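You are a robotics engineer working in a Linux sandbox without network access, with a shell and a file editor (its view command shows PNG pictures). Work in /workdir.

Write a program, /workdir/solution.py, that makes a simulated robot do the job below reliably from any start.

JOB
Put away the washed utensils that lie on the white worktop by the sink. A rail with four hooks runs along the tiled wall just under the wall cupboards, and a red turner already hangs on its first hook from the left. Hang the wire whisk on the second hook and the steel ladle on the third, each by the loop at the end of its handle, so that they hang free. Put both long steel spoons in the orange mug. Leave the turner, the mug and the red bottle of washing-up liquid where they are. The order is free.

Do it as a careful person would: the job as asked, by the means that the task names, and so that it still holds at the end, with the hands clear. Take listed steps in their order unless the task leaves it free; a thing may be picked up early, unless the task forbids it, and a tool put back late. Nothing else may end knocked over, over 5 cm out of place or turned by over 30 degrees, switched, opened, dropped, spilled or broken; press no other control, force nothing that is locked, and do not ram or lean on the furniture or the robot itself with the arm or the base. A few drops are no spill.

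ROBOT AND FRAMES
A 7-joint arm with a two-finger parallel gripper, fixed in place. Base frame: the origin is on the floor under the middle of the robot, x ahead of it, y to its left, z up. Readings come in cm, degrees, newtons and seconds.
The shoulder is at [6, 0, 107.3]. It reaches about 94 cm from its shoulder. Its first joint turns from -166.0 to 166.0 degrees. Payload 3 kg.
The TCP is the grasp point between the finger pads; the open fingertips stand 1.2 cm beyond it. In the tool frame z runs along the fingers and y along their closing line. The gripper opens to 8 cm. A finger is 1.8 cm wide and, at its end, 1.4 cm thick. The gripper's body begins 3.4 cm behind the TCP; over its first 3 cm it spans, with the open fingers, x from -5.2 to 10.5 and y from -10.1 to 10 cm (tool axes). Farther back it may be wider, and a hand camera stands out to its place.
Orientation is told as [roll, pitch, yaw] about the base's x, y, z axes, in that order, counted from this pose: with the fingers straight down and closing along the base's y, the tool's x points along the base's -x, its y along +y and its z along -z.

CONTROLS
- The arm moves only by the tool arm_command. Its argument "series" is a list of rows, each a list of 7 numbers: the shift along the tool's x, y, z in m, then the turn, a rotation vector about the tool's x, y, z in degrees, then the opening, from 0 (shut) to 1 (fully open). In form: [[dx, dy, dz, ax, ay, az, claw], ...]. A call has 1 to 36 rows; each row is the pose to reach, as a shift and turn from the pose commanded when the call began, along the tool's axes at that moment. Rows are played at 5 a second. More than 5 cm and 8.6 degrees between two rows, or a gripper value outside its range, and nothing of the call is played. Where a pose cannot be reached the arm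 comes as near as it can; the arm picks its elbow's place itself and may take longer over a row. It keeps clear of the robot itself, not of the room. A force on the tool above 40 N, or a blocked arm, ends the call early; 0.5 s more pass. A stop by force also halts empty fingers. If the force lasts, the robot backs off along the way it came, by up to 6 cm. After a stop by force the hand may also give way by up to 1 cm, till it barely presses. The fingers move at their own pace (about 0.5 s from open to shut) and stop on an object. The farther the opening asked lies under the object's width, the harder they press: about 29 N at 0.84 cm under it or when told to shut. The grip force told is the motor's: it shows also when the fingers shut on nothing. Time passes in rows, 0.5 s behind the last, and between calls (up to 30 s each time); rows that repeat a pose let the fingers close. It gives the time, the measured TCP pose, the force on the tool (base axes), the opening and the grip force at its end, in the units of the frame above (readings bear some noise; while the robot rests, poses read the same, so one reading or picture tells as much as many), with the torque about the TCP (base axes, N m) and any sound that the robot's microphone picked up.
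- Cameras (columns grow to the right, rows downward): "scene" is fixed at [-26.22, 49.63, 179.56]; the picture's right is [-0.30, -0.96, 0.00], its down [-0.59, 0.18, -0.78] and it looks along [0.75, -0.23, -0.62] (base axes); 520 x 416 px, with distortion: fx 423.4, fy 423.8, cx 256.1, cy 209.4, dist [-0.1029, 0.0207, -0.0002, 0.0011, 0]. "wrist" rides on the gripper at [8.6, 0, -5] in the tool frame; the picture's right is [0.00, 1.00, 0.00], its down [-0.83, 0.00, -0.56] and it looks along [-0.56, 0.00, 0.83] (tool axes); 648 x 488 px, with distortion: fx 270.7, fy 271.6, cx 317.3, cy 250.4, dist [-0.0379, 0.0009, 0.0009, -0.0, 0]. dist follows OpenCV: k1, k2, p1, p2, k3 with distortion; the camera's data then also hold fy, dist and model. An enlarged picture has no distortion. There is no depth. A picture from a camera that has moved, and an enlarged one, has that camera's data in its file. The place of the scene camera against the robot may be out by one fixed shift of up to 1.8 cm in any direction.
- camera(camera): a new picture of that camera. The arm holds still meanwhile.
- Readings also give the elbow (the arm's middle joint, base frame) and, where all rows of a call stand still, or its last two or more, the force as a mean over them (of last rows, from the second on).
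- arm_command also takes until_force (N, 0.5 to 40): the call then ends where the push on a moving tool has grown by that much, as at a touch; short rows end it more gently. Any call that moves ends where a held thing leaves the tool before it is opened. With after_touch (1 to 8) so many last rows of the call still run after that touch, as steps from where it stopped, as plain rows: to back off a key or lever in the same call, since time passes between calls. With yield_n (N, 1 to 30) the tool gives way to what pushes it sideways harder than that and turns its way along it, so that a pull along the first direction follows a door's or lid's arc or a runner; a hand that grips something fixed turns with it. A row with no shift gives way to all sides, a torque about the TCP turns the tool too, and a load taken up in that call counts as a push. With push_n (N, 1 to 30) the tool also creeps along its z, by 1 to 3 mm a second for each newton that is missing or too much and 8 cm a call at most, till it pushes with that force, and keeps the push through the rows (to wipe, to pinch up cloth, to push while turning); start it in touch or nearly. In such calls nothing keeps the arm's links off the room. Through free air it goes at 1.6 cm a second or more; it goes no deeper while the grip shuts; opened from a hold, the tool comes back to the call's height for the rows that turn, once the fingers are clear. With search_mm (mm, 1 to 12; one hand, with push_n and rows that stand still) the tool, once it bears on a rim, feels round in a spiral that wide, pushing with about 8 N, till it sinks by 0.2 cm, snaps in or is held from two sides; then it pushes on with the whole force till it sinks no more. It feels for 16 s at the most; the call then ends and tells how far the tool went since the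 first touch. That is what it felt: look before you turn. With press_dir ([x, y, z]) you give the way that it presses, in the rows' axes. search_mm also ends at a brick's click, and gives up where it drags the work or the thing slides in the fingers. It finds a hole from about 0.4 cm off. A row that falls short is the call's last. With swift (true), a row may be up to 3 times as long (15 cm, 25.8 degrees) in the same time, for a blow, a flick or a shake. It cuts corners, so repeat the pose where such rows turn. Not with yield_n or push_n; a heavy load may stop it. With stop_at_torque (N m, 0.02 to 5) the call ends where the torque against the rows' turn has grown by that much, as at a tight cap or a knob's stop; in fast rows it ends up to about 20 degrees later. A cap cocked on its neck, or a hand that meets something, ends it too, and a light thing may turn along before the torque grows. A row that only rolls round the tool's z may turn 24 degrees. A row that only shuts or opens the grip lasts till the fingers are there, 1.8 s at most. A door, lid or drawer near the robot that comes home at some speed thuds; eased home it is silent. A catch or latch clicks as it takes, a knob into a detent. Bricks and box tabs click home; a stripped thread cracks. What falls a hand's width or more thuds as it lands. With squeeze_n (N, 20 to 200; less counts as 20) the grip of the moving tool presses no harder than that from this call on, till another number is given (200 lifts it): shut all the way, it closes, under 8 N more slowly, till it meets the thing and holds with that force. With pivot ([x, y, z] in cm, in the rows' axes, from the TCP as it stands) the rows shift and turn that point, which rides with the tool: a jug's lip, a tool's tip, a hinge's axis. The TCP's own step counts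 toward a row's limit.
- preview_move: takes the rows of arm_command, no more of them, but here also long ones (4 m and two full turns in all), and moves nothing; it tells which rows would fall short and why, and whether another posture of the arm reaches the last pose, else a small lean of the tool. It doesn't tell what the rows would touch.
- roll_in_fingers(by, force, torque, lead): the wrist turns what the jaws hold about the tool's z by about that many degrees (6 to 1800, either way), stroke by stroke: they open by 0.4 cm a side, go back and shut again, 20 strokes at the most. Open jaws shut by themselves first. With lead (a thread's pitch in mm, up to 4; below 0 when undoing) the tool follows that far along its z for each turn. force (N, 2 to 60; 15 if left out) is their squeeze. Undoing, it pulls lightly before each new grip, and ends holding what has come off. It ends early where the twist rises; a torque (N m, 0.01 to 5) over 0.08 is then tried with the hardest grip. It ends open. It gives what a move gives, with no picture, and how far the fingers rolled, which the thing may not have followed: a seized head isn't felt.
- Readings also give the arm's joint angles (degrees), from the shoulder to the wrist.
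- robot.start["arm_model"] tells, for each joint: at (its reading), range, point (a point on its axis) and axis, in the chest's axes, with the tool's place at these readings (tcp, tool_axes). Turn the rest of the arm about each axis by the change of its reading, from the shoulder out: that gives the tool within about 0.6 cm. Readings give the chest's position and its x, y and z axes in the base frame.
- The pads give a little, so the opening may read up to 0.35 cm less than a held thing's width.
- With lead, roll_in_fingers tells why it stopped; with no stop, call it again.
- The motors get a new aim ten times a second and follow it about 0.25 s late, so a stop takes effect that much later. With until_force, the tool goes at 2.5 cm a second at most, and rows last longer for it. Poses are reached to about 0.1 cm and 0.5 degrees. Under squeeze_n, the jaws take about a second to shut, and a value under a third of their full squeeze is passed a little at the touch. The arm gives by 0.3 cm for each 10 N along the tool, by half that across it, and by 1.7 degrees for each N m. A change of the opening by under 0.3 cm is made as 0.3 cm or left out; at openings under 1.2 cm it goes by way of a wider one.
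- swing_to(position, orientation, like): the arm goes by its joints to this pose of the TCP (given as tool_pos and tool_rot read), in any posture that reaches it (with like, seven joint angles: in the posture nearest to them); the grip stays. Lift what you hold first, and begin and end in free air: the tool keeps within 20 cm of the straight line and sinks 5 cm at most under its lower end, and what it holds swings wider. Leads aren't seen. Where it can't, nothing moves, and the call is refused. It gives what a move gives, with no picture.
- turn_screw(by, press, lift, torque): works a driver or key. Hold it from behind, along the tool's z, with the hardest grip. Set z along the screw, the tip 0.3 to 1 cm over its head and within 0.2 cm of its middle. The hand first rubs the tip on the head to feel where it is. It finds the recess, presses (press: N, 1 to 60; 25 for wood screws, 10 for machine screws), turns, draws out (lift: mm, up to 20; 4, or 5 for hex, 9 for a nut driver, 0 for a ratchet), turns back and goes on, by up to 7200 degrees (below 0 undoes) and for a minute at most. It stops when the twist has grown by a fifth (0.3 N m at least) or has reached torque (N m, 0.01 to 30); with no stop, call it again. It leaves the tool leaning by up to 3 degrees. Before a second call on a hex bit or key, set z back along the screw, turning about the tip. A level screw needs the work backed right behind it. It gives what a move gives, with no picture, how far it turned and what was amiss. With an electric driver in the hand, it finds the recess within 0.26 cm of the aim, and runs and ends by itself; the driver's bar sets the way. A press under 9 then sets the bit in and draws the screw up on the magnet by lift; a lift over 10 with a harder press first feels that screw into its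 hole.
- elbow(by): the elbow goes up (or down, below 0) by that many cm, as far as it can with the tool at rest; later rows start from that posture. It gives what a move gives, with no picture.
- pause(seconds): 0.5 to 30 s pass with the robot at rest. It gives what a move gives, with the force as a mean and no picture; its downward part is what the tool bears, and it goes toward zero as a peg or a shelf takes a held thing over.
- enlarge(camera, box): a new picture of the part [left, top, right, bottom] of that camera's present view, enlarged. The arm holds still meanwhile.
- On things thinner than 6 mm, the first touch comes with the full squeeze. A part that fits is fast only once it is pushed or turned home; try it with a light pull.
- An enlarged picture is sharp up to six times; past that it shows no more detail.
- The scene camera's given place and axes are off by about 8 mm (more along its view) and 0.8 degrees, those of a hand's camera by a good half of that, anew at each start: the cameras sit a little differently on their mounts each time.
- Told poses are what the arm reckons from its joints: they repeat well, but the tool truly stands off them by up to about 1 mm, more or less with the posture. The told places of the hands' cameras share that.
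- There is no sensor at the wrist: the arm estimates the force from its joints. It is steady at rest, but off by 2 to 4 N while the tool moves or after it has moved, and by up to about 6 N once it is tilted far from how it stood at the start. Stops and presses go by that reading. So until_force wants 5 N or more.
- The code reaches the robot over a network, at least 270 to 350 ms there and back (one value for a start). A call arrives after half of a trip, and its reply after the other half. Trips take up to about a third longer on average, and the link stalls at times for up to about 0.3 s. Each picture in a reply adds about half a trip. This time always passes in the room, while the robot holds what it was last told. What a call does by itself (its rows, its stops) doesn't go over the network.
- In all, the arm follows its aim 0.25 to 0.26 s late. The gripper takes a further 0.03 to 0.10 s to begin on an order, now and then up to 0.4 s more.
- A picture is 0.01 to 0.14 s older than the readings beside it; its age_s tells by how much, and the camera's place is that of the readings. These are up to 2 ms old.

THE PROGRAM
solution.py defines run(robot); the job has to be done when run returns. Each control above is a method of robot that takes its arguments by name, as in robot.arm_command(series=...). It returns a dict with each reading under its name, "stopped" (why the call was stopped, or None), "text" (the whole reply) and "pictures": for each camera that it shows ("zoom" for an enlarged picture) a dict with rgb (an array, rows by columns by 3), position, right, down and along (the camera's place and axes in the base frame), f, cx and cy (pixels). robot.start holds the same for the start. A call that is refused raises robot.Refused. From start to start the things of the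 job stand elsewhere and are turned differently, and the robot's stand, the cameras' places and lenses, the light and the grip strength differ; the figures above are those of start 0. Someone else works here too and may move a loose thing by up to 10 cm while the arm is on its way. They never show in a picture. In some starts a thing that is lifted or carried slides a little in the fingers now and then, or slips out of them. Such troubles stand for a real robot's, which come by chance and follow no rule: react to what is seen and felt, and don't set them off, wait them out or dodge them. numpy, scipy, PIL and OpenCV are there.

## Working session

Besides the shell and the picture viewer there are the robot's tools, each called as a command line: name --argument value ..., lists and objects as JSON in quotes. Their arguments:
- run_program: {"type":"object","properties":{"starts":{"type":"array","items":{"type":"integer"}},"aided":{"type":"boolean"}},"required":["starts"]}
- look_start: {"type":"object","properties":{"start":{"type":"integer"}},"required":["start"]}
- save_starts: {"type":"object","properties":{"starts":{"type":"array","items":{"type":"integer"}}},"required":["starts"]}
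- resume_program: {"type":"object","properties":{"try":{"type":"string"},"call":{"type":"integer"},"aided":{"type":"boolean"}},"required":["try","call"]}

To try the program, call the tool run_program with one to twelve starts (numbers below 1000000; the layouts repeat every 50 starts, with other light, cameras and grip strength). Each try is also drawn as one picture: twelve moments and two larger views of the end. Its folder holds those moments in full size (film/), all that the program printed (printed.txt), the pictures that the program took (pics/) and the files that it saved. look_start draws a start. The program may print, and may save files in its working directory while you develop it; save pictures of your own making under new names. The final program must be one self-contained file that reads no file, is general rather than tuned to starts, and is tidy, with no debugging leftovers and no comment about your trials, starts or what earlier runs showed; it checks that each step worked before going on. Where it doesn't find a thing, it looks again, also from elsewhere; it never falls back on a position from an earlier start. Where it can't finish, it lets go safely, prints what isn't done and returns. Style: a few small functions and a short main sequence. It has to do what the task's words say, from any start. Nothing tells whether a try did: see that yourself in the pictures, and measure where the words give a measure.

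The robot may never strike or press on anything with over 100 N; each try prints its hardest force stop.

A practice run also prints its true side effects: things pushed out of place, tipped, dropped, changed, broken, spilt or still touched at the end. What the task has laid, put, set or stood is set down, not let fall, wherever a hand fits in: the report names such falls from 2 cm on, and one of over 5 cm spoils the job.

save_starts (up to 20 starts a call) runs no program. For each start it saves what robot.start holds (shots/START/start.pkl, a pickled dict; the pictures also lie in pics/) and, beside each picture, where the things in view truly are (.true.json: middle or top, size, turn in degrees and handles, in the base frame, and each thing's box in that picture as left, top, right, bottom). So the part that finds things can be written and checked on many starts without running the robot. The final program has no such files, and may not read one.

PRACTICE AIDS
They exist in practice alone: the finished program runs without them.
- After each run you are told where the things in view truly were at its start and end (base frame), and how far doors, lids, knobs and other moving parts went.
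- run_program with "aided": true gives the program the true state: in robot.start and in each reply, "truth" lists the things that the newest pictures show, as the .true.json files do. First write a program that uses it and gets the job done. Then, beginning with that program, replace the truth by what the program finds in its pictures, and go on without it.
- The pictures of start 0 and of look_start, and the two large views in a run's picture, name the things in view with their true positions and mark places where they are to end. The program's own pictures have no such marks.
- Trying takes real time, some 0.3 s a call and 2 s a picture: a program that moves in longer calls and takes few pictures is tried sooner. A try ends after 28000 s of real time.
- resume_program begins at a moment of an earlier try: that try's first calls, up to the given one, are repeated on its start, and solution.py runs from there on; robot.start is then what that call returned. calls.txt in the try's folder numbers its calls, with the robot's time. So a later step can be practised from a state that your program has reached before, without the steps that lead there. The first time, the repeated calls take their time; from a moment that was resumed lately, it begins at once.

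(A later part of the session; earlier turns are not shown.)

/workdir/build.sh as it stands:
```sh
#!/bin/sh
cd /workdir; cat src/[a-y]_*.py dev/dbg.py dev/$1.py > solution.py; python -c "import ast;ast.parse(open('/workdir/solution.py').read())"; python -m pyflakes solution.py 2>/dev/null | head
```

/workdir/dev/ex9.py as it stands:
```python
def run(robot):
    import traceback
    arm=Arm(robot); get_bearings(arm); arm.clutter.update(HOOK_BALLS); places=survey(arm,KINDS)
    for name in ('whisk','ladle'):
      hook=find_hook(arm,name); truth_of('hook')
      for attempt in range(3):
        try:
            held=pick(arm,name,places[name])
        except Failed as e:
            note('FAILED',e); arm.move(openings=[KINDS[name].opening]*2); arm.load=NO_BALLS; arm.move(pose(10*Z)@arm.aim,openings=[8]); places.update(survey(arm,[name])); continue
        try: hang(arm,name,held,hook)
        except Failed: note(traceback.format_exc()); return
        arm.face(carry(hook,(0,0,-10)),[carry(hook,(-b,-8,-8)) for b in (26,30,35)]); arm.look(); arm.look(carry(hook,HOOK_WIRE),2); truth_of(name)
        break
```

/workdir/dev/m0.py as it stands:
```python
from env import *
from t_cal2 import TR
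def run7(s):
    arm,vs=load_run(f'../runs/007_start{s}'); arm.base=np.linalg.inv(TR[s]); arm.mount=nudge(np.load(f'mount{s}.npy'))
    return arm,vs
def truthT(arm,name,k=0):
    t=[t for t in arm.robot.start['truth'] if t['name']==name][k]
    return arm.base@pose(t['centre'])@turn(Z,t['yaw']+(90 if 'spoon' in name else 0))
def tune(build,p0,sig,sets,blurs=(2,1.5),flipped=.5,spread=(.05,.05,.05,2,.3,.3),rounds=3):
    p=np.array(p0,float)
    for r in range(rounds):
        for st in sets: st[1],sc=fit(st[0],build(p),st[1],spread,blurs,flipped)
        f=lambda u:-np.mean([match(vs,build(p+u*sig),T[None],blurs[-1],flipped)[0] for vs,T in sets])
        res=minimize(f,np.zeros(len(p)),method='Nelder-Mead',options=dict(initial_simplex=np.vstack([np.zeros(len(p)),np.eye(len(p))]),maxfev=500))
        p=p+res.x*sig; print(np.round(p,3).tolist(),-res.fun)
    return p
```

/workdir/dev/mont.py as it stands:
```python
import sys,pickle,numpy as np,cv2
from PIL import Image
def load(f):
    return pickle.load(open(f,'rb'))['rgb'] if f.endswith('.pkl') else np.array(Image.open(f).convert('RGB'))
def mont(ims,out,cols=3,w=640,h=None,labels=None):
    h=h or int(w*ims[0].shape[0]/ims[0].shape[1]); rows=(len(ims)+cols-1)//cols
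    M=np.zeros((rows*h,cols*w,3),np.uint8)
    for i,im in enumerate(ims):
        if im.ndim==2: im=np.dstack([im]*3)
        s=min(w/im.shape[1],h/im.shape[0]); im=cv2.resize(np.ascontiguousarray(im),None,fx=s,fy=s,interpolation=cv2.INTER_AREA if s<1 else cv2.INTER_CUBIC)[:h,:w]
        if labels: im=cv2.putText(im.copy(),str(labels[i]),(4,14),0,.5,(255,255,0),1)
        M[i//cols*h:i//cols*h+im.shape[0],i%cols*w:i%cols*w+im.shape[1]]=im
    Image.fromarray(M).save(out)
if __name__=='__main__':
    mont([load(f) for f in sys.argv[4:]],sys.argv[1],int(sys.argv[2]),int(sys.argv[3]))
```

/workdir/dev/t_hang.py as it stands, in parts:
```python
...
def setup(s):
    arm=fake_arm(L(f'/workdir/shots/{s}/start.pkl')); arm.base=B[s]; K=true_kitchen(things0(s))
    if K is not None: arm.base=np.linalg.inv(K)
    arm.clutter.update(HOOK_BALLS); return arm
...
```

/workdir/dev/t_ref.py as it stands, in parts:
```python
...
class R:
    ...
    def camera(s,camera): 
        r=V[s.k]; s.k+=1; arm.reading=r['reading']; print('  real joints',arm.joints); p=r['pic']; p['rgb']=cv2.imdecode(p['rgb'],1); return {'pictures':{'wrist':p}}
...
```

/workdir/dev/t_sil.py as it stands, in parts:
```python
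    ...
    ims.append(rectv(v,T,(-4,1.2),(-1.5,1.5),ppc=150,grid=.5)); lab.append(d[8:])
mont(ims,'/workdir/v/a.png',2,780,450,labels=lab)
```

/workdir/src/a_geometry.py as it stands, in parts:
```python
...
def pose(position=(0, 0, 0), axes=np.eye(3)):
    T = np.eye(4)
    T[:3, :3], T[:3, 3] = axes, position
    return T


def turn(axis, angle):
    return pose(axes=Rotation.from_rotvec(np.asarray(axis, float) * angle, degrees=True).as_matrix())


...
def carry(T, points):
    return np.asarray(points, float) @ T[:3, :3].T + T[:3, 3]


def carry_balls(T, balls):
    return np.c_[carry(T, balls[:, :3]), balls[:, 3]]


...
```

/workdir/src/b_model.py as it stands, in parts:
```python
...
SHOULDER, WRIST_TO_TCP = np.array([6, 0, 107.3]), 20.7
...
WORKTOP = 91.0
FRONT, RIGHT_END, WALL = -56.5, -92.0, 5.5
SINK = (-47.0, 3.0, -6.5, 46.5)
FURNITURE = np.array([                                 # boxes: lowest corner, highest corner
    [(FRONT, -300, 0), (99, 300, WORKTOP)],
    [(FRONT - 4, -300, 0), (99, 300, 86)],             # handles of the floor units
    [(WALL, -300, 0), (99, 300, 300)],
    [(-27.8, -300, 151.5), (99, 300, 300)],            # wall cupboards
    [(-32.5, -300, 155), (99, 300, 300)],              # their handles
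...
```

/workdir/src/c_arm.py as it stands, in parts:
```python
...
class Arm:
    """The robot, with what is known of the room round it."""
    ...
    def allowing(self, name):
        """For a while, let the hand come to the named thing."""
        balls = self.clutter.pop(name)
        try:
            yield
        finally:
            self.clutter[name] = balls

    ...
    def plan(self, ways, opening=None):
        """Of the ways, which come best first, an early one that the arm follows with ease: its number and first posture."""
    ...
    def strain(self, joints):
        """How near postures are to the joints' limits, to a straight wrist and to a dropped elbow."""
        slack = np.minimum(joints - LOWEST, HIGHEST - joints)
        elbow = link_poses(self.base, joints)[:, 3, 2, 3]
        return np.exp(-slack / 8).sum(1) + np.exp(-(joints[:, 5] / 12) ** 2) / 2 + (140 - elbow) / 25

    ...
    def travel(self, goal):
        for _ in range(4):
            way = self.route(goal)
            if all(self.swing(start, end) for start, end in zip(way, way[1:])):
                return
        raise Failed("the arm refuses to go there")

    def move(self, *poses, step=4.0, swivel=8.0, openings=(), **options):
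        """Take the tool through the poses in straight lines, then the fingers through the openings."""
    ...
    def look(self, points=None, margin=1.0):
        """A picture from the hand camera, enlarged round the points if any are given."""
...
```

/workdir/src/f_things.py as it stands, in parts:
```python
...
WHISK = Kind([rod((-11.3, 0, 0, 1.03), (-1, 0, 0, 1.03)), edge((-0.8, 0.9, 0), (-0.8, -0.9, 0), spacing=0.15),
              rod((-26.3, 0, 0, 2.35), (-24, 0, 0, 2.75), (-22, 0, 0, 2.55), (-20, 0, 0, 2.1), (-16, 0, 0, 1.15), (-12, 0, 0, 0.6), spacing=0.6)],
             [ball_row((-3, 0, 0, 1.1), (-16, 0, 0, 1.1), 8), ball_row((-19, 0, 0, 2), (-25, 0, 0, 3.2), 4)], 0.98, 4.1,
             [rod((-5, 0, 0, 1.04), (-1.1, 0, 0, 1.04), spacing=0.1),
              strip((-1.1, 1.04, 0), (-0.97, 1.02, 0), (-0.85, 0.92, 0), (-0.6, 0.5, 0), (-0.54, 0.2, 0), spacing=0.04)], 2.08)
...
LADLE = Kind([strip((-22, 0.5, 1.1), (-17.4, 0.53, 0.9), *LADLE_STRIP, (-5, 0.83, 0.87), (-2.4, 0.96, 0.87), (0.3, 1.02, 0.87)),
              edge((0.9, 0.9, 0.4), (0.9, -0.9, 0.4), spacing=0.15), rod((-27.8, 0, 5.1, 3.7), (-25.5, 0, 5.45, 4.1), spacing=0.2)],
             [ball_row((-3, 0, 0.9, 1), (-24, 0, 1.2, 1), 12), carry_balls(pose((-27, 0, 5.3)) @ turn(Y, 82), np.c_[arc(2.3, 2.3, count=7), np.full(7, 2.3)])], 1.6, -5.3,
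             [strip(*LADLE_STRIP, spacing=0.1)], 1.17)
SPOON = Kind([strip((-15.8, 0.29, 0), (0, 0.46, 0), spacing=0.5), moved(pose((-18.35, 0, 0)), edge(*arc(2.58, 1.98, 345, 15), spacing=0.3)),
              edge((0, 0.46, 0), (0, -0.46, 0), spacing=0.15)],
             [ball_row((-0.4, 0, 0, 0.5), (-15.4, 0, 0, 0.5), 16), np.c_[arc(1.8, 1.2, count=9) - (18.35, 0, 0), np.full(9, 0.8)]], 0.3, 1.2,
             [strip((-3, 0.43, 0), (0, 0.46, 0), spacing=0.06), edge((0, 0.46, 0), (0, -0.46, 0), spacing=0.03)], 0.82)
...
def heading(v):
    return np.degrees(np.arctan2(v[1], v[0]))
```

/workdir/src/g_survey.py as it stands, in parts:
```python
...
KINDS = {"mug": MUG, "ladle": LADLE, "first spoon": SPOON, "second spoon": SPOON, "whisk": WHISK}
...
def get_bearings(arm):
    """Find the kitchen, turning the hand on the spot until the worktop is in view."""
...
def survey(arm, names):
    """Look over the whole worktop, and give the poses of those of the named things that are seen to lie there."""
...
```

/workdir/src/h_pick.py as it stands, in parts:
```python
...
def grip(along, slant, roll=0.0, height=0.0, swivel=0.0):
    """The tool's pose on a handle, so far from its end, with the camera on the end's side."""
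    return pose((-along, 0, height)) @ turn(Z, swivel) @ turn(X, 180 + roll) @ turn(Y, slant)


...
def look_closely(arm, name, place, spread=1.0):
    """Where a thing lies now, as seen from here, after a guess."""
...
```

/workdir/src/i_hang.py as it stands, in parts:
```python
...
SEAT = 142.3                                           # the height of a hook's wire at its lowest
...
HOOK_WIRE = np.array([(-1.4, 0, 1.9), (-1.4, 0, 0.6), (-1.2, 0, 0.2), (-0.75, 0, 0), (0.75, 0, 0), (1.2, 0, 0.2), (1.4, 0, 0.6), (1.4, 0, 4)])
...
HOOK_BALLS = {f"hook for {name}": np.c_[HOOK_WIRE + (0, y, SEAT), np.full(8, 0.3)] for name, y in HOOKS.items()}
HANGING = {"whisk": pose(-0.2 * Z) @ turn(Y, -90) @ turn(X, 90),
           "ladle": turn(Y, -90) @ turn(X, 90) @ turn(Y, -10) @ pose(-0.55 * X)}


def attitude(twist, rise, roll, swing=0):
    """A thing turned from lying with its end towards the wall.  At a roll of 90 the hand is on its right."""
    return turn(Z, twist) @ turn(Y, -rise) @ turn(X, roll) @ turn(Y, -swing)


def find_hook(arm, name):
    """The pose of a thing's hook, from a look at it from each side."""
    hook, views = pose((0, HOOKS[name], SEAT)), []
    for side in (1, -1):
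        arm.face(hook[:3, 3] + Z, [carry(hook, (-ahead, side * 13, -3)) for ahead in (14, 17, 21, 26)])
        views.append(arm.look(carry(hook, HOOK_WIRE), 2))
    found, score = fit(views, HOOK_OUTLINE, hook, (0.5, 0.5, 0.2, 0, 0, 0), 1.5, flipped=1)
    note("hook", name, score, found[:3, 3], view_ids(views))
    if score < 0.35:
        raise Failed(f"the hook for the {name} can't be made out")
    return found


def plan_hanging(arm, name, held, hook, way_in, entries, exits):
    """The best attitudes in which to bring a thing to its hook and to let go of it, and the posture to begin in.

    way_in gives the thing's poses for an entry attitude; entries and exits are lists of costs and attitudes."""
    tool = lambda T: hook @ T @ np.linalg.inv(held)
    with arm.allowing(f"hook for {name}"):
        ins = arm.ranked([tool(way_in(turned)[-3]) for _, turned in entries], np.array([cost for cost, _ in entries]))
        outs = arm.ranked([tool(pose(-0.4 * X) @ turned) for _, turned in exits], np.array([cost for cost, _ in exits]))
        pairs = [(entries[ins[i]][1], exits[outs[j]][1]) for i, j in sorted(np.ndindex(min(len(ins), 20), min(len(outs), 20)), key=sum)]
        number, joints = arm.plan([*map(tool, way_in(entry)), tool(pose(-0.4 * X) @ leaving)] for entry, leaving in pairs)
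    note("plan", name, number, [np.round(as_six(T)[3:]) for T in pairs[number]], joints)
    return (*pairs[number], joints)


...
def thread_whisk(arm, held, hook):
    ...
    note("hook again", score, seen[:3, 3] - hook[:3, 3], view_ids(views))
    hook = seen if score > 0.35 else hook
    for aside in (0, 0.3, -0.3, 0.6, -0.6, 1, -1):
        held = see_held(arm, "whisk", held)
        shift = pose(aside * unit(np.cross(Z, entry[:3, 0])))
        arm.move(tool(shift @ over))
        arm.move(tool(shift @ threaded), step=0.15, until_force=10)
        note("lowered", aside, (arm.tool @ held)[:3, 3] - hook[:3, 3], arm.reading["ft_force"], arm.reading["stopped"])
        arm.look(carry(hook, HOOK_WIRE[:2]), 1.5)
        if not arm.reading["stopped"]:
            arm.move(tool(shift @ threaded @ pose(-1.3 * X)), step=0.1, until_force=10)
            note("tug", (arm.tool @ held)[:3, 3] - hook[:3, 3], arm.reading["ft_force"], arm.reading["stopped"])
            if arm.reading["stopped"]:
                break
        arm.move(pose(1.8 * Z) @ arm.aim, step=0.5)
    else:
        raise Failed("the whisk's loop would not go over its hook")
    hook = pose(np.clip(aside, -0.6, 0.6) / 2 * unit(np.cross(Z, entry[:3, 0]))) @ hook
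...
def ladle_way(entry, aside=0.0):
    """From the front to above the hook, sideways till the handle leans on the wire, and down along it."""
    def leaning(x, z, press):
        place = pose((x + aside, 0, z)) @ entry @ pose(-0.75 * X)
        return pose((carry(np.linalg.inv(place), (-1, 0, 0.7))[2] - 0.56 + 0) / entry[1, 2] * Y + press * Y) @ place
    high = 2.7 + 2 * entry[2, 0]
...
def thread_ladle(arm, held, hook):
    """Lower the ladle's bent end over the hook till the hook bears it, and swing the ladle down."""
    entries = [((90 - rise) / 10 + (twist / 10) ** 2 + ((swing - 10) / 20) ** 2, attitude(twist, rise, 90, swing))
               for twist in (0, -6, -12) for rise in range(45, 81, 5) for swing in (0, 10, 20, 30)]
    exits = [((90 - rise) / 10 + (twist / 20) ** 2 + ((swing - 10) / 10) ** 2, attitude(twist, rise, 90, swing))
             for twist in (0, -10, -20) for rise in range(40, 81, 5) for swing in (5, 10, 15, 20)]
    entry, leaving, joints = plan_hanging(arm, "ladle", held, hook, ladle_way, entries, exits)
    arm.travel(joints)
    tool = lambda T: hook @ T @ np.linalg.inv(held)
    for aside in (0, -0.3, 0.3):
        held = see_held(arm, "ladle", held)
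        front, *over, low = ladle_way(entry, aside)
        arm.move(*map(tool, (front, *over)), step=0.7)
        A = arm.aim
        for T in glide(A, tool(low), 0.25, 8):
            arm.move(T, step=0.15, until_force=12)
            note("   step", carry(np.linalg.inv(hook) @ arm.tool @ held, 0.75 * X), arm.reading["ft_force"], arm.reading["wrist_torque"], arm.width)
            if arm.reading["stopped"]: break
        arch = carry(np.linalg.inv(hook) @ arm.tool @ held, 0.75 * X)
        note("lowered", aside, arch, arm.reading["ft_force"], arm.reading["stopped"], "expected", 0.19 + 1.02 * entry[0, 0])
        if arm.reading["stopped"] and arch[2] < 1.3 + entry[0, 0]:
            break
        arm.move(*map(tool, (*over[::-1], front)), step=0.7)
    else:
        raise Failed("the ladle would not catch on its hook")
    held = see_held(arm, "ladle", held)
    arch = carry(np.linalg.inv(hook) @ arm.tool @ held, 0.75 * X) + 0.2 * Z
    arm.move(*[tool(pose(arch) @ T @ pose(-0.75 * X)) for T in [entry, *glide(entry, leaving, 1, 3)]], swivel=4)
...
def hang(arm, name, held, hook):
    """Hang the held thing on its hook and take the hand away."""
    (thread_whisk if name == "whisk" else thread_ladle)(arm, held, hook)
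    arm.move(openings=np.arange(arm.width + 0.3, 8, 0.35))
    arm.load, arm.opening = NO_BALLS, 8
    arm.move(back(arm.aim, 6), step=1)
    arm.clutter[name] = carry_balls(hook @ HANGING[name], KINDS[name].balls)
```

```bash
cd /workdir/dev && cat t_hang.py | head -20; echo ----; cat t_hang2.py; echo ----; cat t_find.py | head -40
```

```text
from env import *
B=L('bases.pkl')
def setup(s):
    arm=fake_arm(L(f'/workdir/shots/{s}/start.pkl')); arm.base=B[s]; K=true_kitchen(things0(s))
    if K is not None: arm.base=np.linalg.inv(K)
    arm.clutter.update(HOOK_BALLS); return arm
if __name__=='__main__':
  for s in map(int,sys.argv[1:]):
    arm=setup(s); print(s,carry(arm.base,SHOULDER))
    held=np.linalg.inv(grip(8,20,-3)); k=WHISK
    arm.load=carry_balls(held,k.balls[k.balls[:,0]<-5]); arm.opening=2; hook=pose((0,0,SEAT))
    for side in (1,-1):
        t=time.time()
        entries = [((rise / 15) ** 2 + (roll / 20) ** 2 + abs(twist + 30) / 60, attitude(side*twist, rise, side*(90 + roll)))
               for twist in range(-60, 1, 15) for rise in (5, 10, 15, 20, 24) for roll in (0, 10, 18, 25, 32)]
        exits = [((90 - rise) / 15 + (twist / 30) ** 2 + (swing / 15) ** 2, attitude(side*twist, rise, side*90, swing))
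             for twist in range(-40, 1, 10) for rise in range(40, 81, 10) for swing in (-10, 0, 10, 20)]
        try: e,l,q=plan_hanging(arm,'whisk',held,hook,whisk_way,entries,exits); print('   rise',np.degrees(np.arcsin([e[2,0],l[2,0]])),'twist',heading(e[:3,0]),heading(l[:3,0]),'%.1fs'%(time.time()-t))
        except Failed as e: print('   ',side,e,'%.1fs'%(time.time()-t))
----
from t_hang import *
import env
env.note=lambda *a: None
side=int(sys.argv[1])
for s in (6,18,16,10):
  for d,sl,rho in ((10,26,-3),(10,26,-15),(10,26,10),(10,10,-3),(9,20,-3)):
    arm=setup(s)
    held=np.linalg.inv(grip(d,sl,rho,.6)); k=WHISK
    arm.load=carry_balls(held,k.balls[k.balls[:,0]<-5]); arm.opening=2; hook=pose((0,0,SEAT))
    t=time.time()
    entries = [((rise / 15) ** 2 + (roll / 15) ** 2 + abs(twist + 30) / 60, attitude(side*twist, rise, side*(90 + roll)))
           for twist in range(-60, 1, 15) for rise in (5, 10, 15, 20, 24) for roll in (0, 5,10, 15,20, 25, 32)]
    exits = [((90 - rise) / 6 + (twist / 30) ** 2 + (swing / 15) ** 2, attitude(side*twist, rise, side*90, swing))
         for twist in range(-40, 1, 10) for rise in range(40, 81, 5) for swing in (-20,-10, 0, 10, 20)]
    try:
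        e,l,q=plan_hanging(arm,'whisk',held,hook,whisk_way,entries,exits); print(s,side,d,sl,rho,'rise',np.degrees(np.arcsin([e[2,0],l[2,0]])).round(),'twist %.0f'%heading(e[:3,0]),'tilt %.0f'%np.degrees(np.arcsin(e[2,2])),q.round(),'strain %.1f'%arm.strain(q[None])[0],'%.1fs'%(time.time()-t),'exit n',l[:3,1])
    except Failed as e: print(s,side,d,sl,rho,e,'%.1fs'%(time.time()-t))
----
from env import *
from m0 import TR
KINDS={'long spoon':(SPOON,-10.45,-90),'ladle':(LADLE,-14.35,180),'whisk':(WHISK,-13.85,180)}
def truth_pose(base,t):
    k,off,yaw=KINDS[t['name']]; T=base@pose(t['centre'])@turn(Z,t['yaw']+yaw)@pose((-off,0,0)); return T
def report(views,base,ts):
    out=''
    for n in ('long spoon','long spoon','ladle','whisk','long spoon','ladle','whisk'):
        k=KINDS[n][0]
        tr=[truth_pose(base,t) for t in ts if t['name']==n]; T,sc=spot(views,k); out+=f' | {n[-5:]}({len(tr)})'
        ok=any(np.linalg.norm(T[:2,3]-R[:2,3])<2.5 and T[:3,0]@R[:3,0]>.98 for R in tr); out+=' %.2f%s'%(sc,'*' if ok else ' ')
        for v in views: v.hide(carry_balls(T,k.balls))
    return out
if __name__=='__main__':
  for s in (2,7,10):
    arm,vs=load_run(f'../runs/007_start{s}'); arm.base=np.linalg.inv(TR[s]); arm.mount=np.eye(4); calibrate(arm,vs[:4]); t0=time.time()
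    print(s,report(vs[1:4],arm.base,things0(s)),'%.1f'%(time.time()-t0))
  B=L('bases.pkl')
  for s in range(0,40):
    arm=fake_arm(L(f'/workdir/shots/{s}/start.pkl')); v=View(arm,arm.reading['pictures']['wrist']); calibrate(arm,[v]); K,sc=find_kitchen([v]); arm.base=np.linalg.inv(K)
    print(s,as_six(B[s]@K)[[0,1,5]],'%.2f'%sc,report([v],arm.base,things0(s)) if s%3==0 else '')
```

View /workdir/runs/021_start6/film.png

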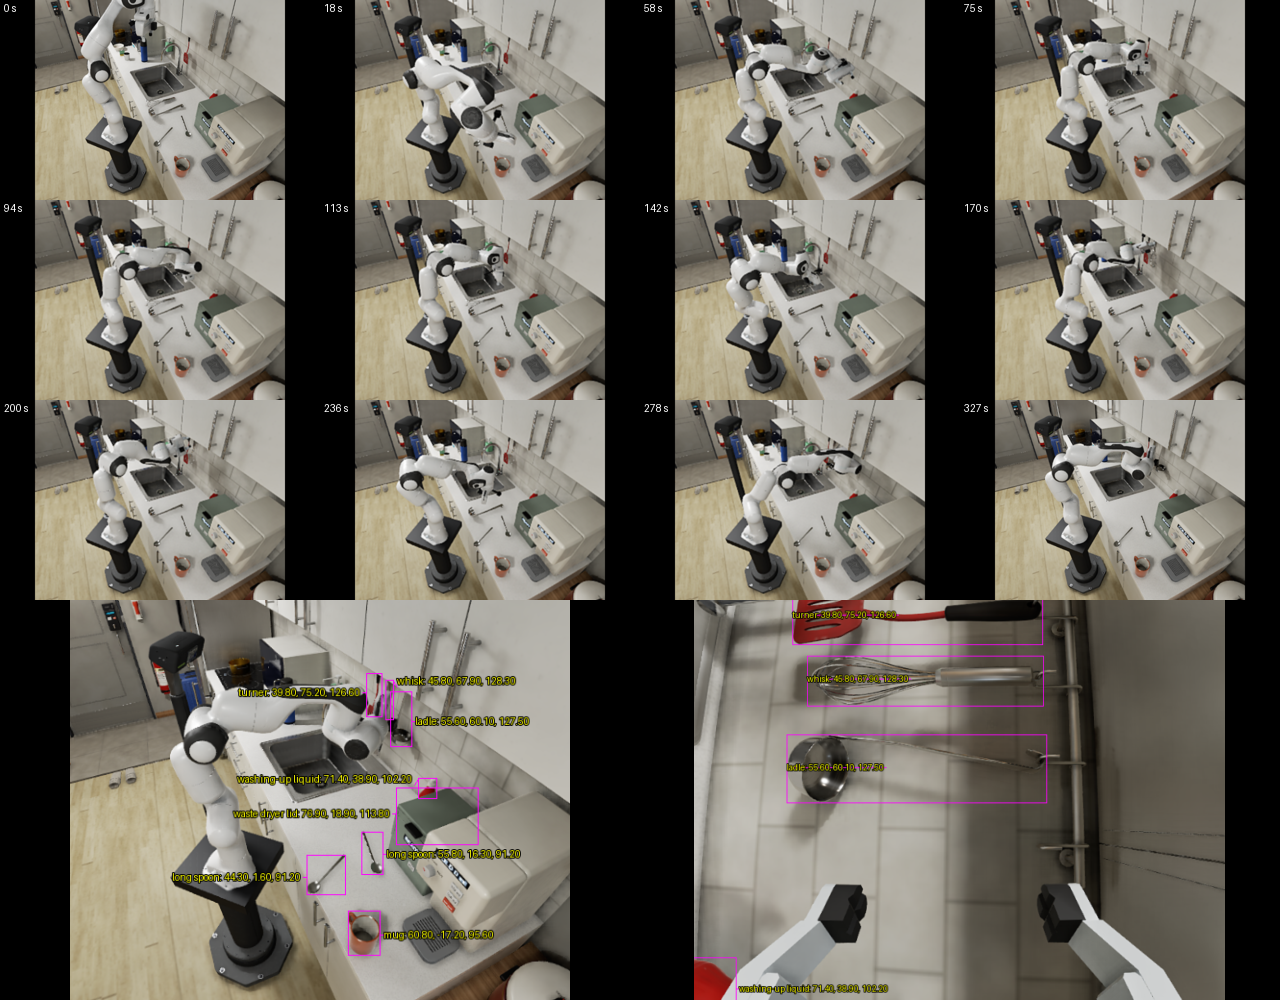

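```bash
cd /workdir && python - <<'E'
import re
s=open('src/i_hang.py').read()
old=s[s.index("        A = arm.aim\n"):s.index("        arch = carry(np.linalg.inv(hook) @ arm.tool @ held, 0.75 * X)\n        note(\"lowered\"")]
s=s.replace(old,"        arm.move(tool(low), step=0.15, until_force=10)\n")
s=s.replace("        arm.look(carry(hook, HOOK_WIRE[:2]), 1.5)\n","")
s=s.replace("- 0.56 + 0)","- 0.56)")
open('src/i_hang.py','w').write(s)
E
cat > dev/t_hang3.py <<'E'
from t_hang import *
import env
env.note=lambda *a: None
note=env.note
S=sorted(range(40),key=lambda s:-np.linalg.norm(carry(setup(s).base,SHOULDER)[:2]-(0,-25)))
print([(s,carry(setup(s).base,SHOULDER)[:2].round().tolist()) for s in S])
for s in map(int,sys.argv[1:]):
  for side in (1,-1):
    arm=setup(s); k=LADLE
    held=np.linalg.inv(grip(17,0,0,.87))
    arm.load=carry_balls(held,k.balls[k.balls[:,0]<-5]); arm.opening=1.2; hook=pose((0,-10,SEAT))
    if side==1: arm.clutter['whisk']=carry_balls(pose((0,0,SEAT))@HANGING['whisk'],WHISK.balls)
    t=time.time()
    entries = [((90 - rise) / 10 + (twist / 10) ** 2 + ((swing - 10) / 20) ** 2, attitude(side*twist, rise, side*90, swing))
               for twist in (0, -6, -12,-18,-24) for rise in range(30, 81, 5) for swing in (-10,0, 10, 20, 30,40)]
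    exits = [((90 - rise) / 10 + (twist / 20) ** 2 + ((swing - 10) / 10) ** 2, attitude(side*twist, rise, side*90, swing))
             for twist in (0, -10, -20,-30) for rise in range(30, 81, 5) for swing in (0,5, 10, 15, 20,30)]
    def way(entry):
        if side==1: return ladle_way(entry)
        M=np.diag([1,-1,1,1.]); return [M@T@M for T in ladle_way(M@entry@M)]
    try:
        e,l,q=plan_hanging(arm,'ladle',held,hook,way,entries,exits)
        def par(T):
            tw=heading(side*np.cross(Z,T[:3,1])*-1*np.sign(1)) ; return np.degrees([np.arctan2(-side*T[0,2]*0+0,1)])
        d=lambda T:[(tw,r,sw) for tw in (0,-6,-12,-18,-24,-10,-20,-30) for r in range(30,81,5) for sw in range(-10,41,5) if np.allclose(attitude(side*tw,r,side*90,sw),T)][0]
        print(s,side,d(e),d(l),q.round(),'strain %.1f'%arm.strain(q[None])[0],'%.1fs'%(time.time()-t))
    except Failed as e: print(s,side,e,'%.1fs'%(time.time()-t))
E
cd dev && python t_hang3.py 18 24 28 6 10
```

```text
[(24, [-92.0, -1.0]), (18, [-91.0, -1.0]), (28, [-90.0, 0.0]), (26, [-86.0, -6.0]), (11, [-87.0, -14.0]), (15, [-87.0, -19.0]), (4, [-87.0, -19.0]), (7, [-87.0, -19.0]), (12, [-87.0, -19.0]), (3, [-86.0, -15.0]), (27, [-82.0, -4.0]), (33, [-82.0, -14.0]), (2, [-80.0, -5.0]), (13, [-82.0, -14.0]), (17, [-82.0, -14.0]), (21, [-82.0, -14.0]), (1, [-82.0, -34.0]), (0, [-82.0, -15.0]), (16, [-83.0, -25.0]), (34, [-82.0, -19.0]), (20, [-81.0, -9.0]), (8, [-80.0, -14.0]), (25, [-80.0, -15.0]), (10, [-77.0, -48.0]), (30, [-78.0, -9.0]), (29, [-78.0, -10.0]), (19, [-77.0, -9.0]), (37, [-77.0, -9.0]), (36, [-77.0, -39.0]), (14, [-77.0, -39.0]), (35, [-77.0, -14.0]), (5, [-78.0, -31.0]), (6, [-77.0, -19.0]), (32, [-77.0, -19.0]), (39, [-77.0, -19.0]), (23, [-77.0, -19.0]), (9, [-77.0, -29.0]), (22, [-77.0, -29.0]), (31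, [-77.0, -29.0]), (38, [-77.0, -29.0])]
18 1 (-12, 50, 30) (-30, 60, 10) [ 67.  29.  17.  76. 111.  72. 110.] strain 0.8 7.0s
18 -1 (-6, 55, 20) (-20, 60, 10) [  86.   32.   10.   71. -114.   82. -111.] strain 0.4 0.3s
24 1 (-12, 55, 30) (-20, 55, 15) [ 51.  40.  45.  70.  95.  65. 104.] strain 0.7 8.1s
24 -1 (-6, 55, 20) (-20, 60, 10) [  91.   32.    2.   70. -110.   79. -110.] strain 0.4 0.3s
28 1 (-12, 55, 30) (-20, 60, 15) [-26.  31.  19.  76. 110.  76. 105.] strain 0.6 6.6s
28 -1 (-6, 55, 20) (-20, 65, 10) [   1.   29.    0.   76. -110.   79. -108.] strain 0.4 0.2s
6 1 (0, 70, 10) (0, 70, 10) [ 40.  20.  -6.  89.  99. 101.  93.] strain 0.3 0.3s
6 -1 (0, 65, 20) (-10, 70, 10) [  69.   23.    0.   88. -102.  110. -100.] strain 0.3 0.8s
10 1 (0, 70, 10) (0, 70, 10) [ 57.  25.   8.  81. 103.  70.  90.] strain 0.3 0.2s
10 -1 (-6, 50, 30) (-20, 50, 15) [  82.   33.    8.   72. -113.  113. -127.] strain 0.4 0.3s
```

```bash
cd /workdir && python - <<'E'
s=open('src/i_hang.py').read()
s=s.replace("""        return pose((carry(np.linalg.inv(place), (-1, 0, 0.7))[2] - 0.56) / entry[1, 2] * Y + press * Y) @ place""",
"""        return pose((carry(np.linalg.inv(place), (-1, 0, 0.7))[2] - 0.56 - press) / entry[1, 2] * Y) @ place""")
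old=s[s.index("    entries = [((90 - rise) / 10 + (twist / 10) ** 2"):s.index("    entry, leaving, joints = plan_hanging(arm, \"ladle\"")]
new='''    entries = [((90 - rise) / 10 + (twist / 10) ** 2 + ((swing - 10) / 20) ** 2, attitude(side * twist, rise, side * 90, swing))
               for side in (1, -1) for twist in (0, -6, -12) for rise in range(45, 81, 5) for swing in (0, 10, 20, 30)]
    exits = [((90 - rise) / 10 + (twist / 20) ** 2 + ((swing - 10) / 10) ** 2, attitude(side * twist, rise, side * 90, swing))
             for side in (1, -1) for twist in (0, -10, -20, -30) for rise in range(40, 81, 5) for swing in (5, 10, 15, 20)]
'''
s=s.replace(old,new)
s=s.replace("""        pairs = [(entries[ins[i]][1], exits[outs[j]][1]) for i, j in sorted(np.ndindex(min(len(ins), 20), min(len(outs), 20)), key=sum)]
""","""        pairs = [(entries[ins[i]][1], exits[outs[j]][1]) for i, j in sorted(np.ndindex(min(len(ins), 30), min(len(outs), 30)), key=sum)]
        pairs = [(entry, leaving) for entry, leaving in pairs if entry[:3, 2] @ leaving[:3, 2] > 0]
""")
s=s.replace('''HANGING = {"whisk": pose(-0.2 * Z) @ turn(Y, -90) @ turn(X, 90),
           "ladle": turn(Y, -90) @ turn(X, 90) @ turn(Y, -10) @ pose(-0.55 * X)}
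''','')
s=s.replace('''def find_hook(arm, name):''','''def hanging(name, side):
    """The pose in which a thing hangs on its hook, with its upper side to the right (1) or to the left (-1)."""
    return attitude(0, 90, side * 90, 10) @ pose(-0.55 * X) if name == "ladle" else pose(-0.2 * Z) @ attitude(0, 90, side * 90)


def find_hook(arm, name):''')
s=s.replace('''    (thread_whisk if name == "whisk" else thread_ladle)(arm, held, hook)
''','''    (thread_whisk if name == "whisk" else thread_ladle)(arm, held, hook)
    side = -np.sign((arm.tool @ held)[1, 2])
''')
s=s.replace("hook @ HANGING[name]","hook @ hanging(name, side)")
open('src/i_hang.py','w').write(s)
s=open('dev/ex9.py').read()
s=s.replace("('whisk','ladle')","('ladle','whisk')")
open('dev/ex9.py','w').write(s)
E
./build.sh ex9
cat > dev/t_lay.py <<'E'
from t_grasp import *
from env import *
import env
ims=[]
for s in range(40):
    arm,P=setup(s); k=5
    im=np.full((70*k,100*k,3),255,np.uint8); px=lambda p:(int(-(p[1]-3)*k),int((5.5-p[0])*k))
    for lo,hi in FURNITURE[12:18]: cv2.rectangle(im,px(lo),px(np.minimum(hi,(5.5,99,999))),(0,0,0) if lo[2]<100 else (170,170,170),1)
    cv2.line(im,px((FRONT,3)),px((FRONT,-92)),(0,0,255),1); cv2.line(im,px((5,-92)),px((FRONT,-92)),(0,0,255),1); cv2.rectangle(im,px((SINK[0],SINK[2])),px((SINK[1],3)),(0,0,255),1)
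    for n,b in arm.clutter.items():
        for q in b: cv2.circle(im,px(q),int(q[3]*k),(255,120,0) if n=='mug' else (0,140,0) if 'spoon' in n else (150,150,150),-1)
    sh=carry(arm.base,SHOULDER); cv2.circle(im,px((-62,sh[1])),5,(255,0,0),-1); cv2.putText(im,'%d  x%.0f'%(s,sh[0]),(4,24),0,.9,(255,0,0),2)
    ims.append(im)
mont(ims,'/workdir/v/a.png',6,320)
E
cd dev && python t_lay.py
```

```text
(no output)
```

View /workdir/v/a.png

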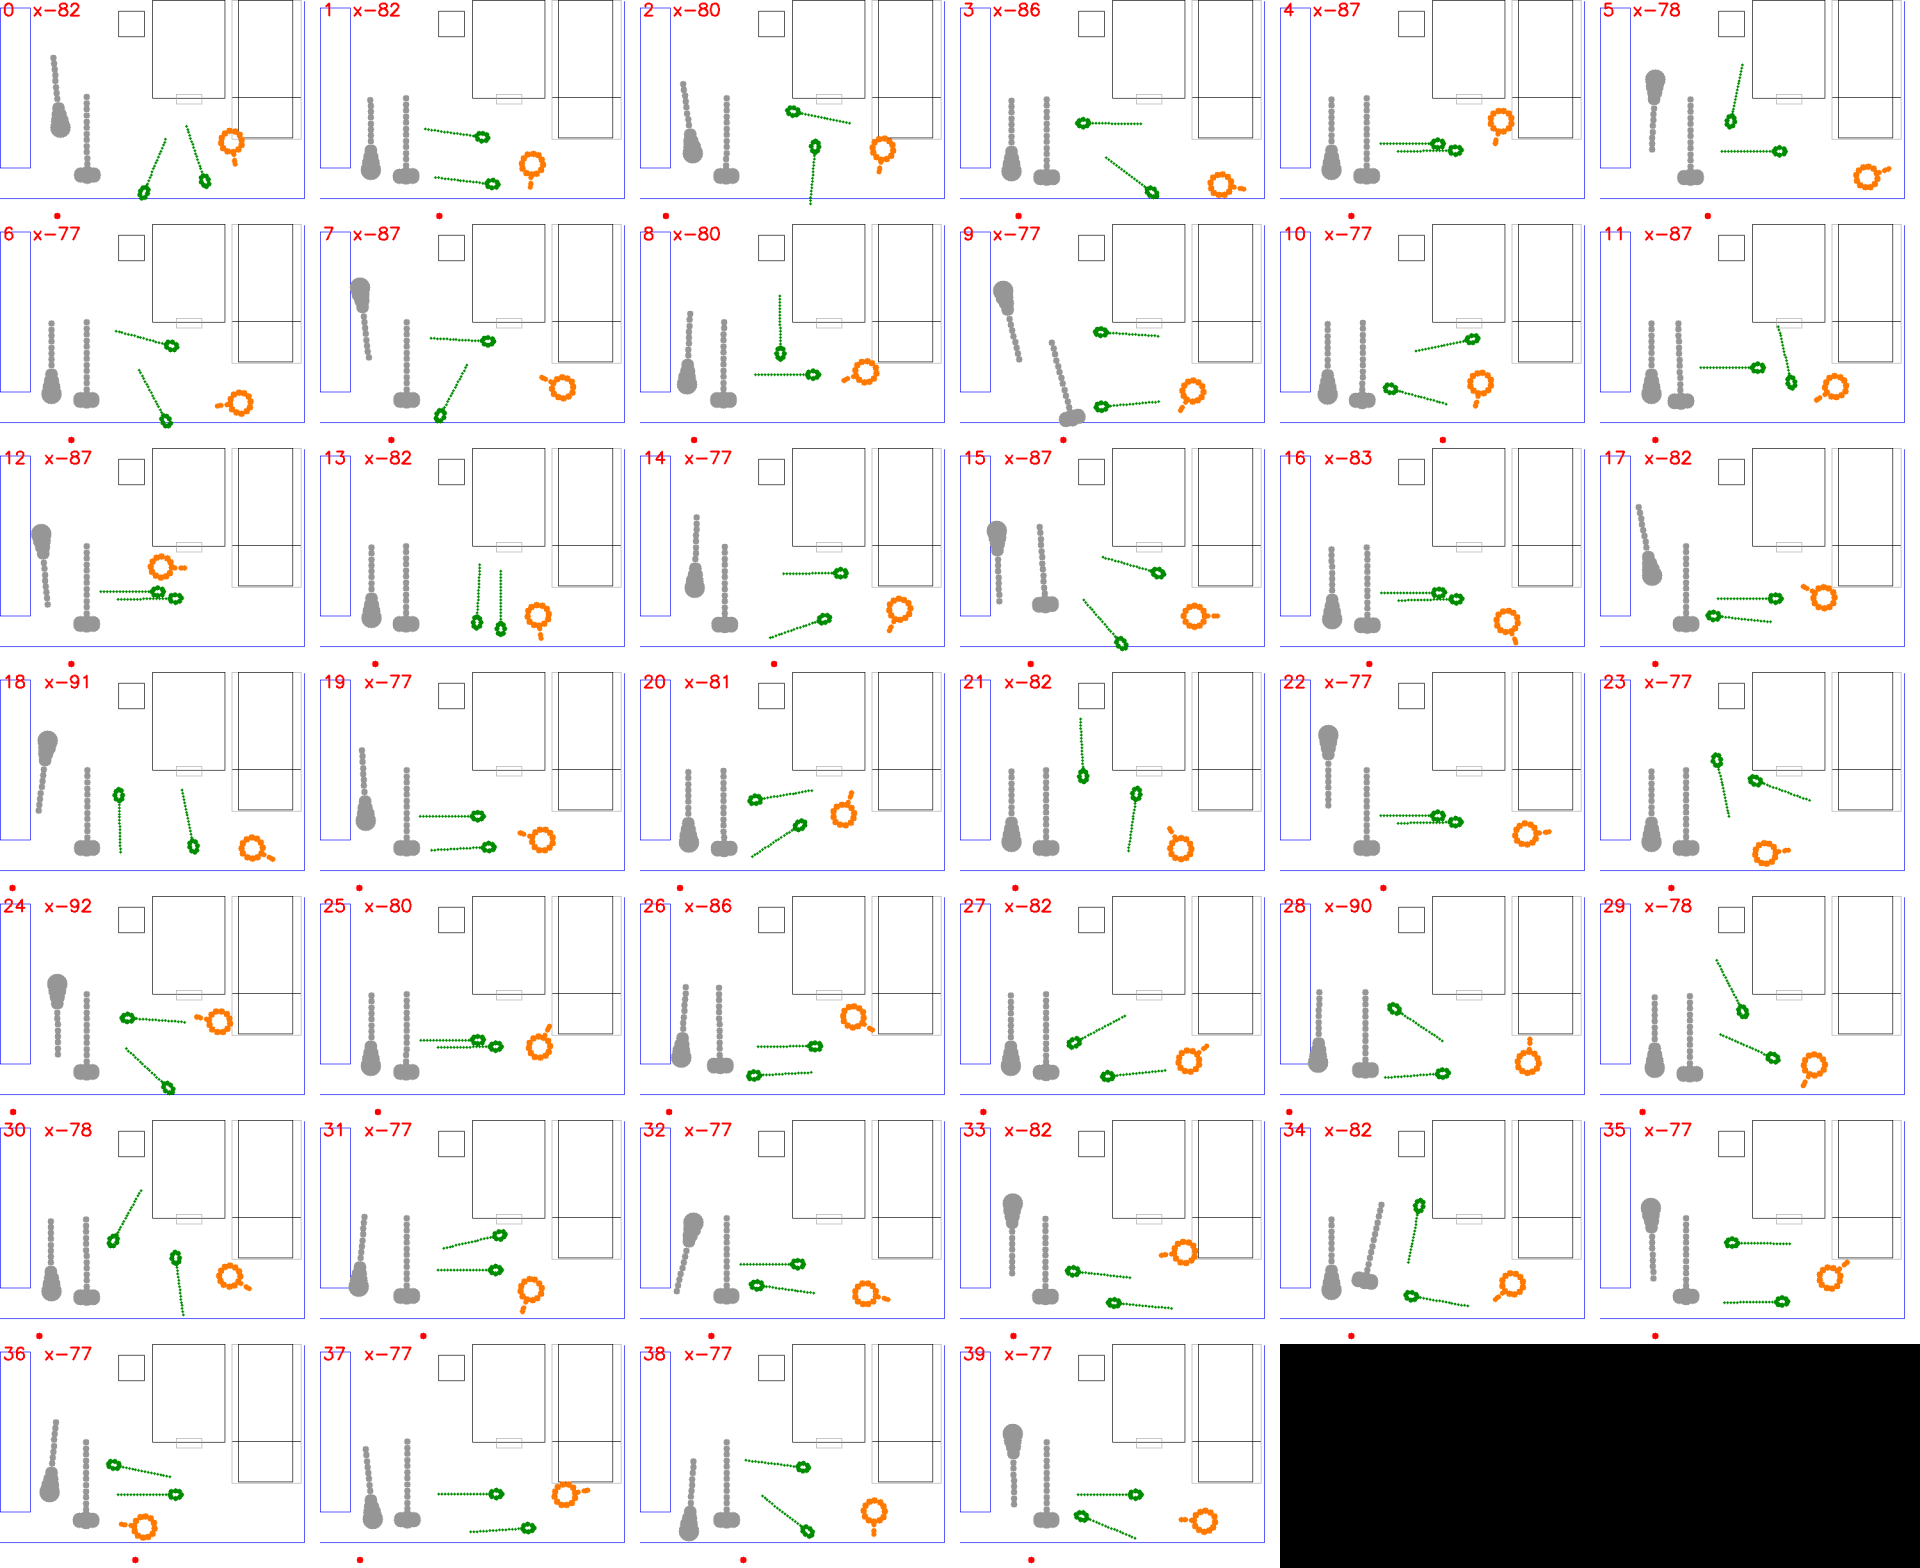

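run_program --starts '[24,10,16]' --aided true

```text
start 24: the program ran to its end; ended at 348 s after 187 calls; force stops 0; side effects: none; picture: runs/022_start24/film.png
truly, at the start (base frame, cm): long spoon middle [48.8, 42.4, 91.2], turned -133.0 degrees; mug middle [68.7, 58.1, 95.6], turned 168.0 degrees; whisk middle [20.0, 58.4, 93.7], turned 91.0 degrees; second utensil rail hook top [5.0, 91.5, 142.5], turned 0.0 degrees; ladle middle [29.0, 55.0, 95.4], turned -90.0 degrees; third utensil rail hook top [15.0, 91.5, 142.5], turned 0.0 degrees; long spoon middle [49.7, 58.3, 91.2], turned 86.0 degrees
truly, at the end (base frame, cm): long spoon middle [48.8, 42.4, 91.2], turned -133.0 degrees; mug middle [68.7, 58.1, 95.6], turned 168.0 degrees; whisk middle [4.3, 90.4, 128.3], turned 5.0 degrees; second utensil rail hook top [5.0, 91.5, 142.5], turned 0.0 degrees; ladle middle [13.2, 91.9, 127.5], turned 12.0 degrees; third utensil rail hook top [15.0, 91.5, 142.5], turned 0.0 degrees; long spoon middle [49.7, 58.3, 91.2], turned 86.0 degrees; turner middle [-5.0, 91.3, 126.6], turned -90.0 degrees; tap spout middle [-15.3, 82.5, 118.2], turned to 0.0 degrees (shut 0.0, open 60.0)
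truly, parts that move: purifier temperature dial turns from 0 (shut) to 120 (open) degrees: -0 at the start, -0 to -0 on the way, -0 at the end; food waste dryer start key slides from 0 (shut) to 2 (open) mm: -0 at the start, -0 to -0 on the way, -0 at the end; waste dryer lid turns from 0 (shut) to 95 (open) degrees: -0 at the start, -0 to -0 on the way, -0 at the end; food waste dryer stop key slides from 0 (shut) to 2 (open) mm: -0 at the start, -0 to -0 on the way, -0 at the end; purifier half cup key slides from 0 (shut) to 2 (open) mm: -0 at the start, -0 to -0 on the way, -0 at the end; purifier full cup key slides from 0 (shut) to 2 (open) mm: -0 at the start, -0 to -0 on the way, -0 at the end; tap spout turns from 0 (shut) to 60 (open) degrees: 0 at the start, 0 to 0 on the way, 0 at the end; hot water unlock key slides from 0 (shut) to 2 (open) mm: -0 at the start, -0 to -0 on the way, -0 at the end

start 10: the program ran to its end; ended at 339 s after 195 calls; force stops 0; side effects: none; picture: runs/022_start10/film.png
truly, at the start (base frame, cm): long spoon middle [20.5, 27.0, 91.2], turned 30.0 degrees; mug middle [36.1, 14.2, 95.6], turned -147.0 degrees; whisk middle [9.2, 54.4, 93.7], turned -135.0 degrees; ladle middle [17.0, 46.7, 95.4], turned -135.0 degrees; long spoon middle [39.0, 31.1, 91.2], turned -123.0 degrees
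truly, at the end (base frame, cm): long spoon middle [20.5, 27.0, 91.2], turned 30.0 degrees; mug middle [36.1, 14.2, 95.6], turned -147.0 degrees; whisk middle [24.6, 89.2, 128.3], turned -36.0 degrees; second utensil rail hook top [25.8, 89.4, 142.5], turned -45.0 degrees; ladle middle [34.4, 81.5, 127.5], turned 116.0 degrees; third utensil rail hook top [32.9, 82.4, 142.5], turned -45.0 degrees; long spoon middle [39.0, 31.1, 91.2], turned -123.0 degrees; turner middle [18.6, 96.4, 126.6], turned -135.0 degrees; tap spout middle [5.1, 97.5, 118.2], turned to 0.0 degrees (shut 0.0, open 60.0); tap lever middle [14.8, 98.8, 98.2], turned to -0.0 degrees (shut 0.0, open 40.0)
truly, parts that move: purifier temperature dial turns from 0 (shut) to 120 (open) degrees: -0 at the start, -0 to -0 on the way, -0 at the end; purifier half cup key slides from 0 (shut) to 2 (open) mm: -0 at the start, -0 to -0 on the way, -0 at the end; waste dryer lid turns from 0 (shut) to 95 (open) degrees: -0 at the start, -0 to -0 on the way, -0 at the end; food waste dryer start key slides from 0 (shut) to 2 (open) mm: -0 at the start, -0 to -0 on the way, -0 at the end; food waste dryer stop key slides from 0 (shut) to 2 (open) mm: -0 at the start, -0 to -0 on the way, -0 at the end; tap spout turns from 0 (shut) to 60 (open) degrees: 0 at the start, 0 to 0 on the way, 0 at the end; purifier full cup key slides from 0 (shut) to 2 (open) mm: -0 at the start, -0 to -0 on the way, -0 at the end; hot water unlock key slides from 0 (shut) to 2 (open) mm: -0 at the start, -0 to -0 on the way, -0 at the end

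start 16: the program ran to its end; ended at 349 s after 187 calls; force stops 0; side effects: none; picture: runs/022_start16/film.png
truly, at the start (base frame, cm): long spoon middle [48.6, 14.8, 91.2], turned -134.0 degrees; mug middle [59.7, -8.7, 95.6], turned -113.0 degrees; whisk middle [30.4, 40.3, 93.7], turned -135.0 degrees; ladle middle [38.2, 32.5, 95.4], turned -135.0 degrees; long spoon middle [46.3, 20.2, 91.2], turned -135.0 degrees
truly, at the end (base frame, cm): long spoon middle [48.6, 14.8, 91.2], turned -134.0 degrees; mug middle [59.7, -8.7, 95.6], turned -113.0 degrees; whisk middle [45.8, 75.0, 128.3], turned -40.0 degrees; second utensil rail hook top [47.0, 75.3, 142.5], turned -45.0 degrees; ladle middle [55.6, 67.2, 127.5], turned 119.0 degrees; third utensil rail hook top [54.1, 68.2, 142.5], turned -45.0 degrees; long spoon middle [46.3, 20.2, 91.2], turned -135.0 degrees; turner middle [39.8, 82.3, 126.6], turned -135.0 degrees; tap spout middle [26.3, 83.3, 118.2], turned to 0.0 degrees (shut 0.0, open 60.0); tap lever middle [36.0, 84.6, 98.2], turned to -0.0 degrees (shut 0.0, open 40.0)
truly, parts that move: tap spout turns from 0 (shut) to 60 (open) degrees: 0 at the start, 0 to 0 on the way, 0 at the end; waste dryer lid turns from 0 (shut) to 95 (open) degrees: -0 at the start, -0 to -0 on the way, -0 at the end; food waste dryer start key slides from 0 (shut) to 2 (open) mm: -0 at the start, -0 to -0 on the way, -0 at the end; purifier temperature dial turns from 0 (shut) to 120 (open) degrees: -0 at the start, -0 to -0 on the way, -0 at the end; purifier half cup key slides from 0 (shut) to 2 (open) mm: -0 at the start, -0 to -0 on the way, -0 at the end; purifier full cup key slides from 0 (shut) to 2 (open) mm: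 -0 at the start, -0 to -0 on the way, -0 at the end; hot water unlock key slides from 0 (shut) to 2 (open) mm: -0 at the start, -0 to -0 on the way, -0 at the end; food waste dryer stop key slides from 0 (shut) to 2 (open) mm: -0 at the start, -0 to -0 on the way, -0 at the end
```

```bash
cd /workdir && cat > dev/ex10.py <<'E'
def true_spoon(arm, near):
    arm.look()
    r=arm.robot.camera(camera='scene')
    c=[(carry(arm.base,t['centre']),t['yaw']+heading(arm.base[:3,0])-90) for t in r.get('truth',[]) if 'spoon' in t['name']]
    return min(c,key=lambda o:np.linalg.norm(o[0]-near))
def run(robot):
    arm=Arm(robot); get_bearings(arm); arm.clutter.update(HOOK_BALLS); places=survey(arm,KINDS)
    name=min(('first spoon','second spoon'),key=lambda n:-places[n][0,3]); place=places[name]
    for along,slant,yaw,d in ((18.35,0,180,-4),(18.35,-20,180,4),(3,-20,180,-4),(9,-20,180,4),(14,-20,180,-4),(9,0,180,4)):
        def press(place): 
            p=carry(place,(-along,0,0)); p[2]=WORKTOP
            return pose(p)@turn(Z,yaw)@turn(X,180)@turn(Y,slant)@pose((0.9*np.sign(slant),0,-1.2))
        arm.move(openings=[0,0])
        with arm.allowing(name):
            arm.travel(arm.plan([[pose(10*Z)@press(place),pose(.5*Z)@press(place)]])[1])
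        place=look_closely(arm,name,place); T=press(place)
        c0=true_spoon(arm,carry(place,(-10,0,0)))
        arm.move(pose(1.5*Z)@T)
        f0=np.array(arm.reading['ft_force']); out=[]
        for h in (1,.8,.6,.45,.3,.15,0):
            arm.move(pose(h*Z)@T,openings=[0,0]); f=arm.reading['ft_force'][2]-f0[2]; out.append('%.2f:%.2f/%.0f'%(h,arm.tool[2,3]-T[2,3],f))
            if f>12: break
        note(along,slant,*out)
        arm.move(pose(d*X)@arm.aim,step=0.5,until_force=25); note('   dragged',arm.reading['ft_force']-f0,arm.reading['stopped'],arm.tool[:3,3]-T[:3,3])
        arm.move(pose(2*Z)@arm.aim,step=.5); arm.move(pose(8*Z)@arm.aim)
        c1=true_spoon(arm,c0[0]); note('   moved',d,c1[0]-c0[0],c1[1]-c0[1])
        place=pose(c1[0]-c0[0])@place@pose(-10.45*X)@turn(Z,c1[1]-c0[1])@pose(10.45*X)
        arm.clutter[name]=carry_balls(place,SPOON.balls)
E
./build.sh ex10
```

```text
(no output)
```

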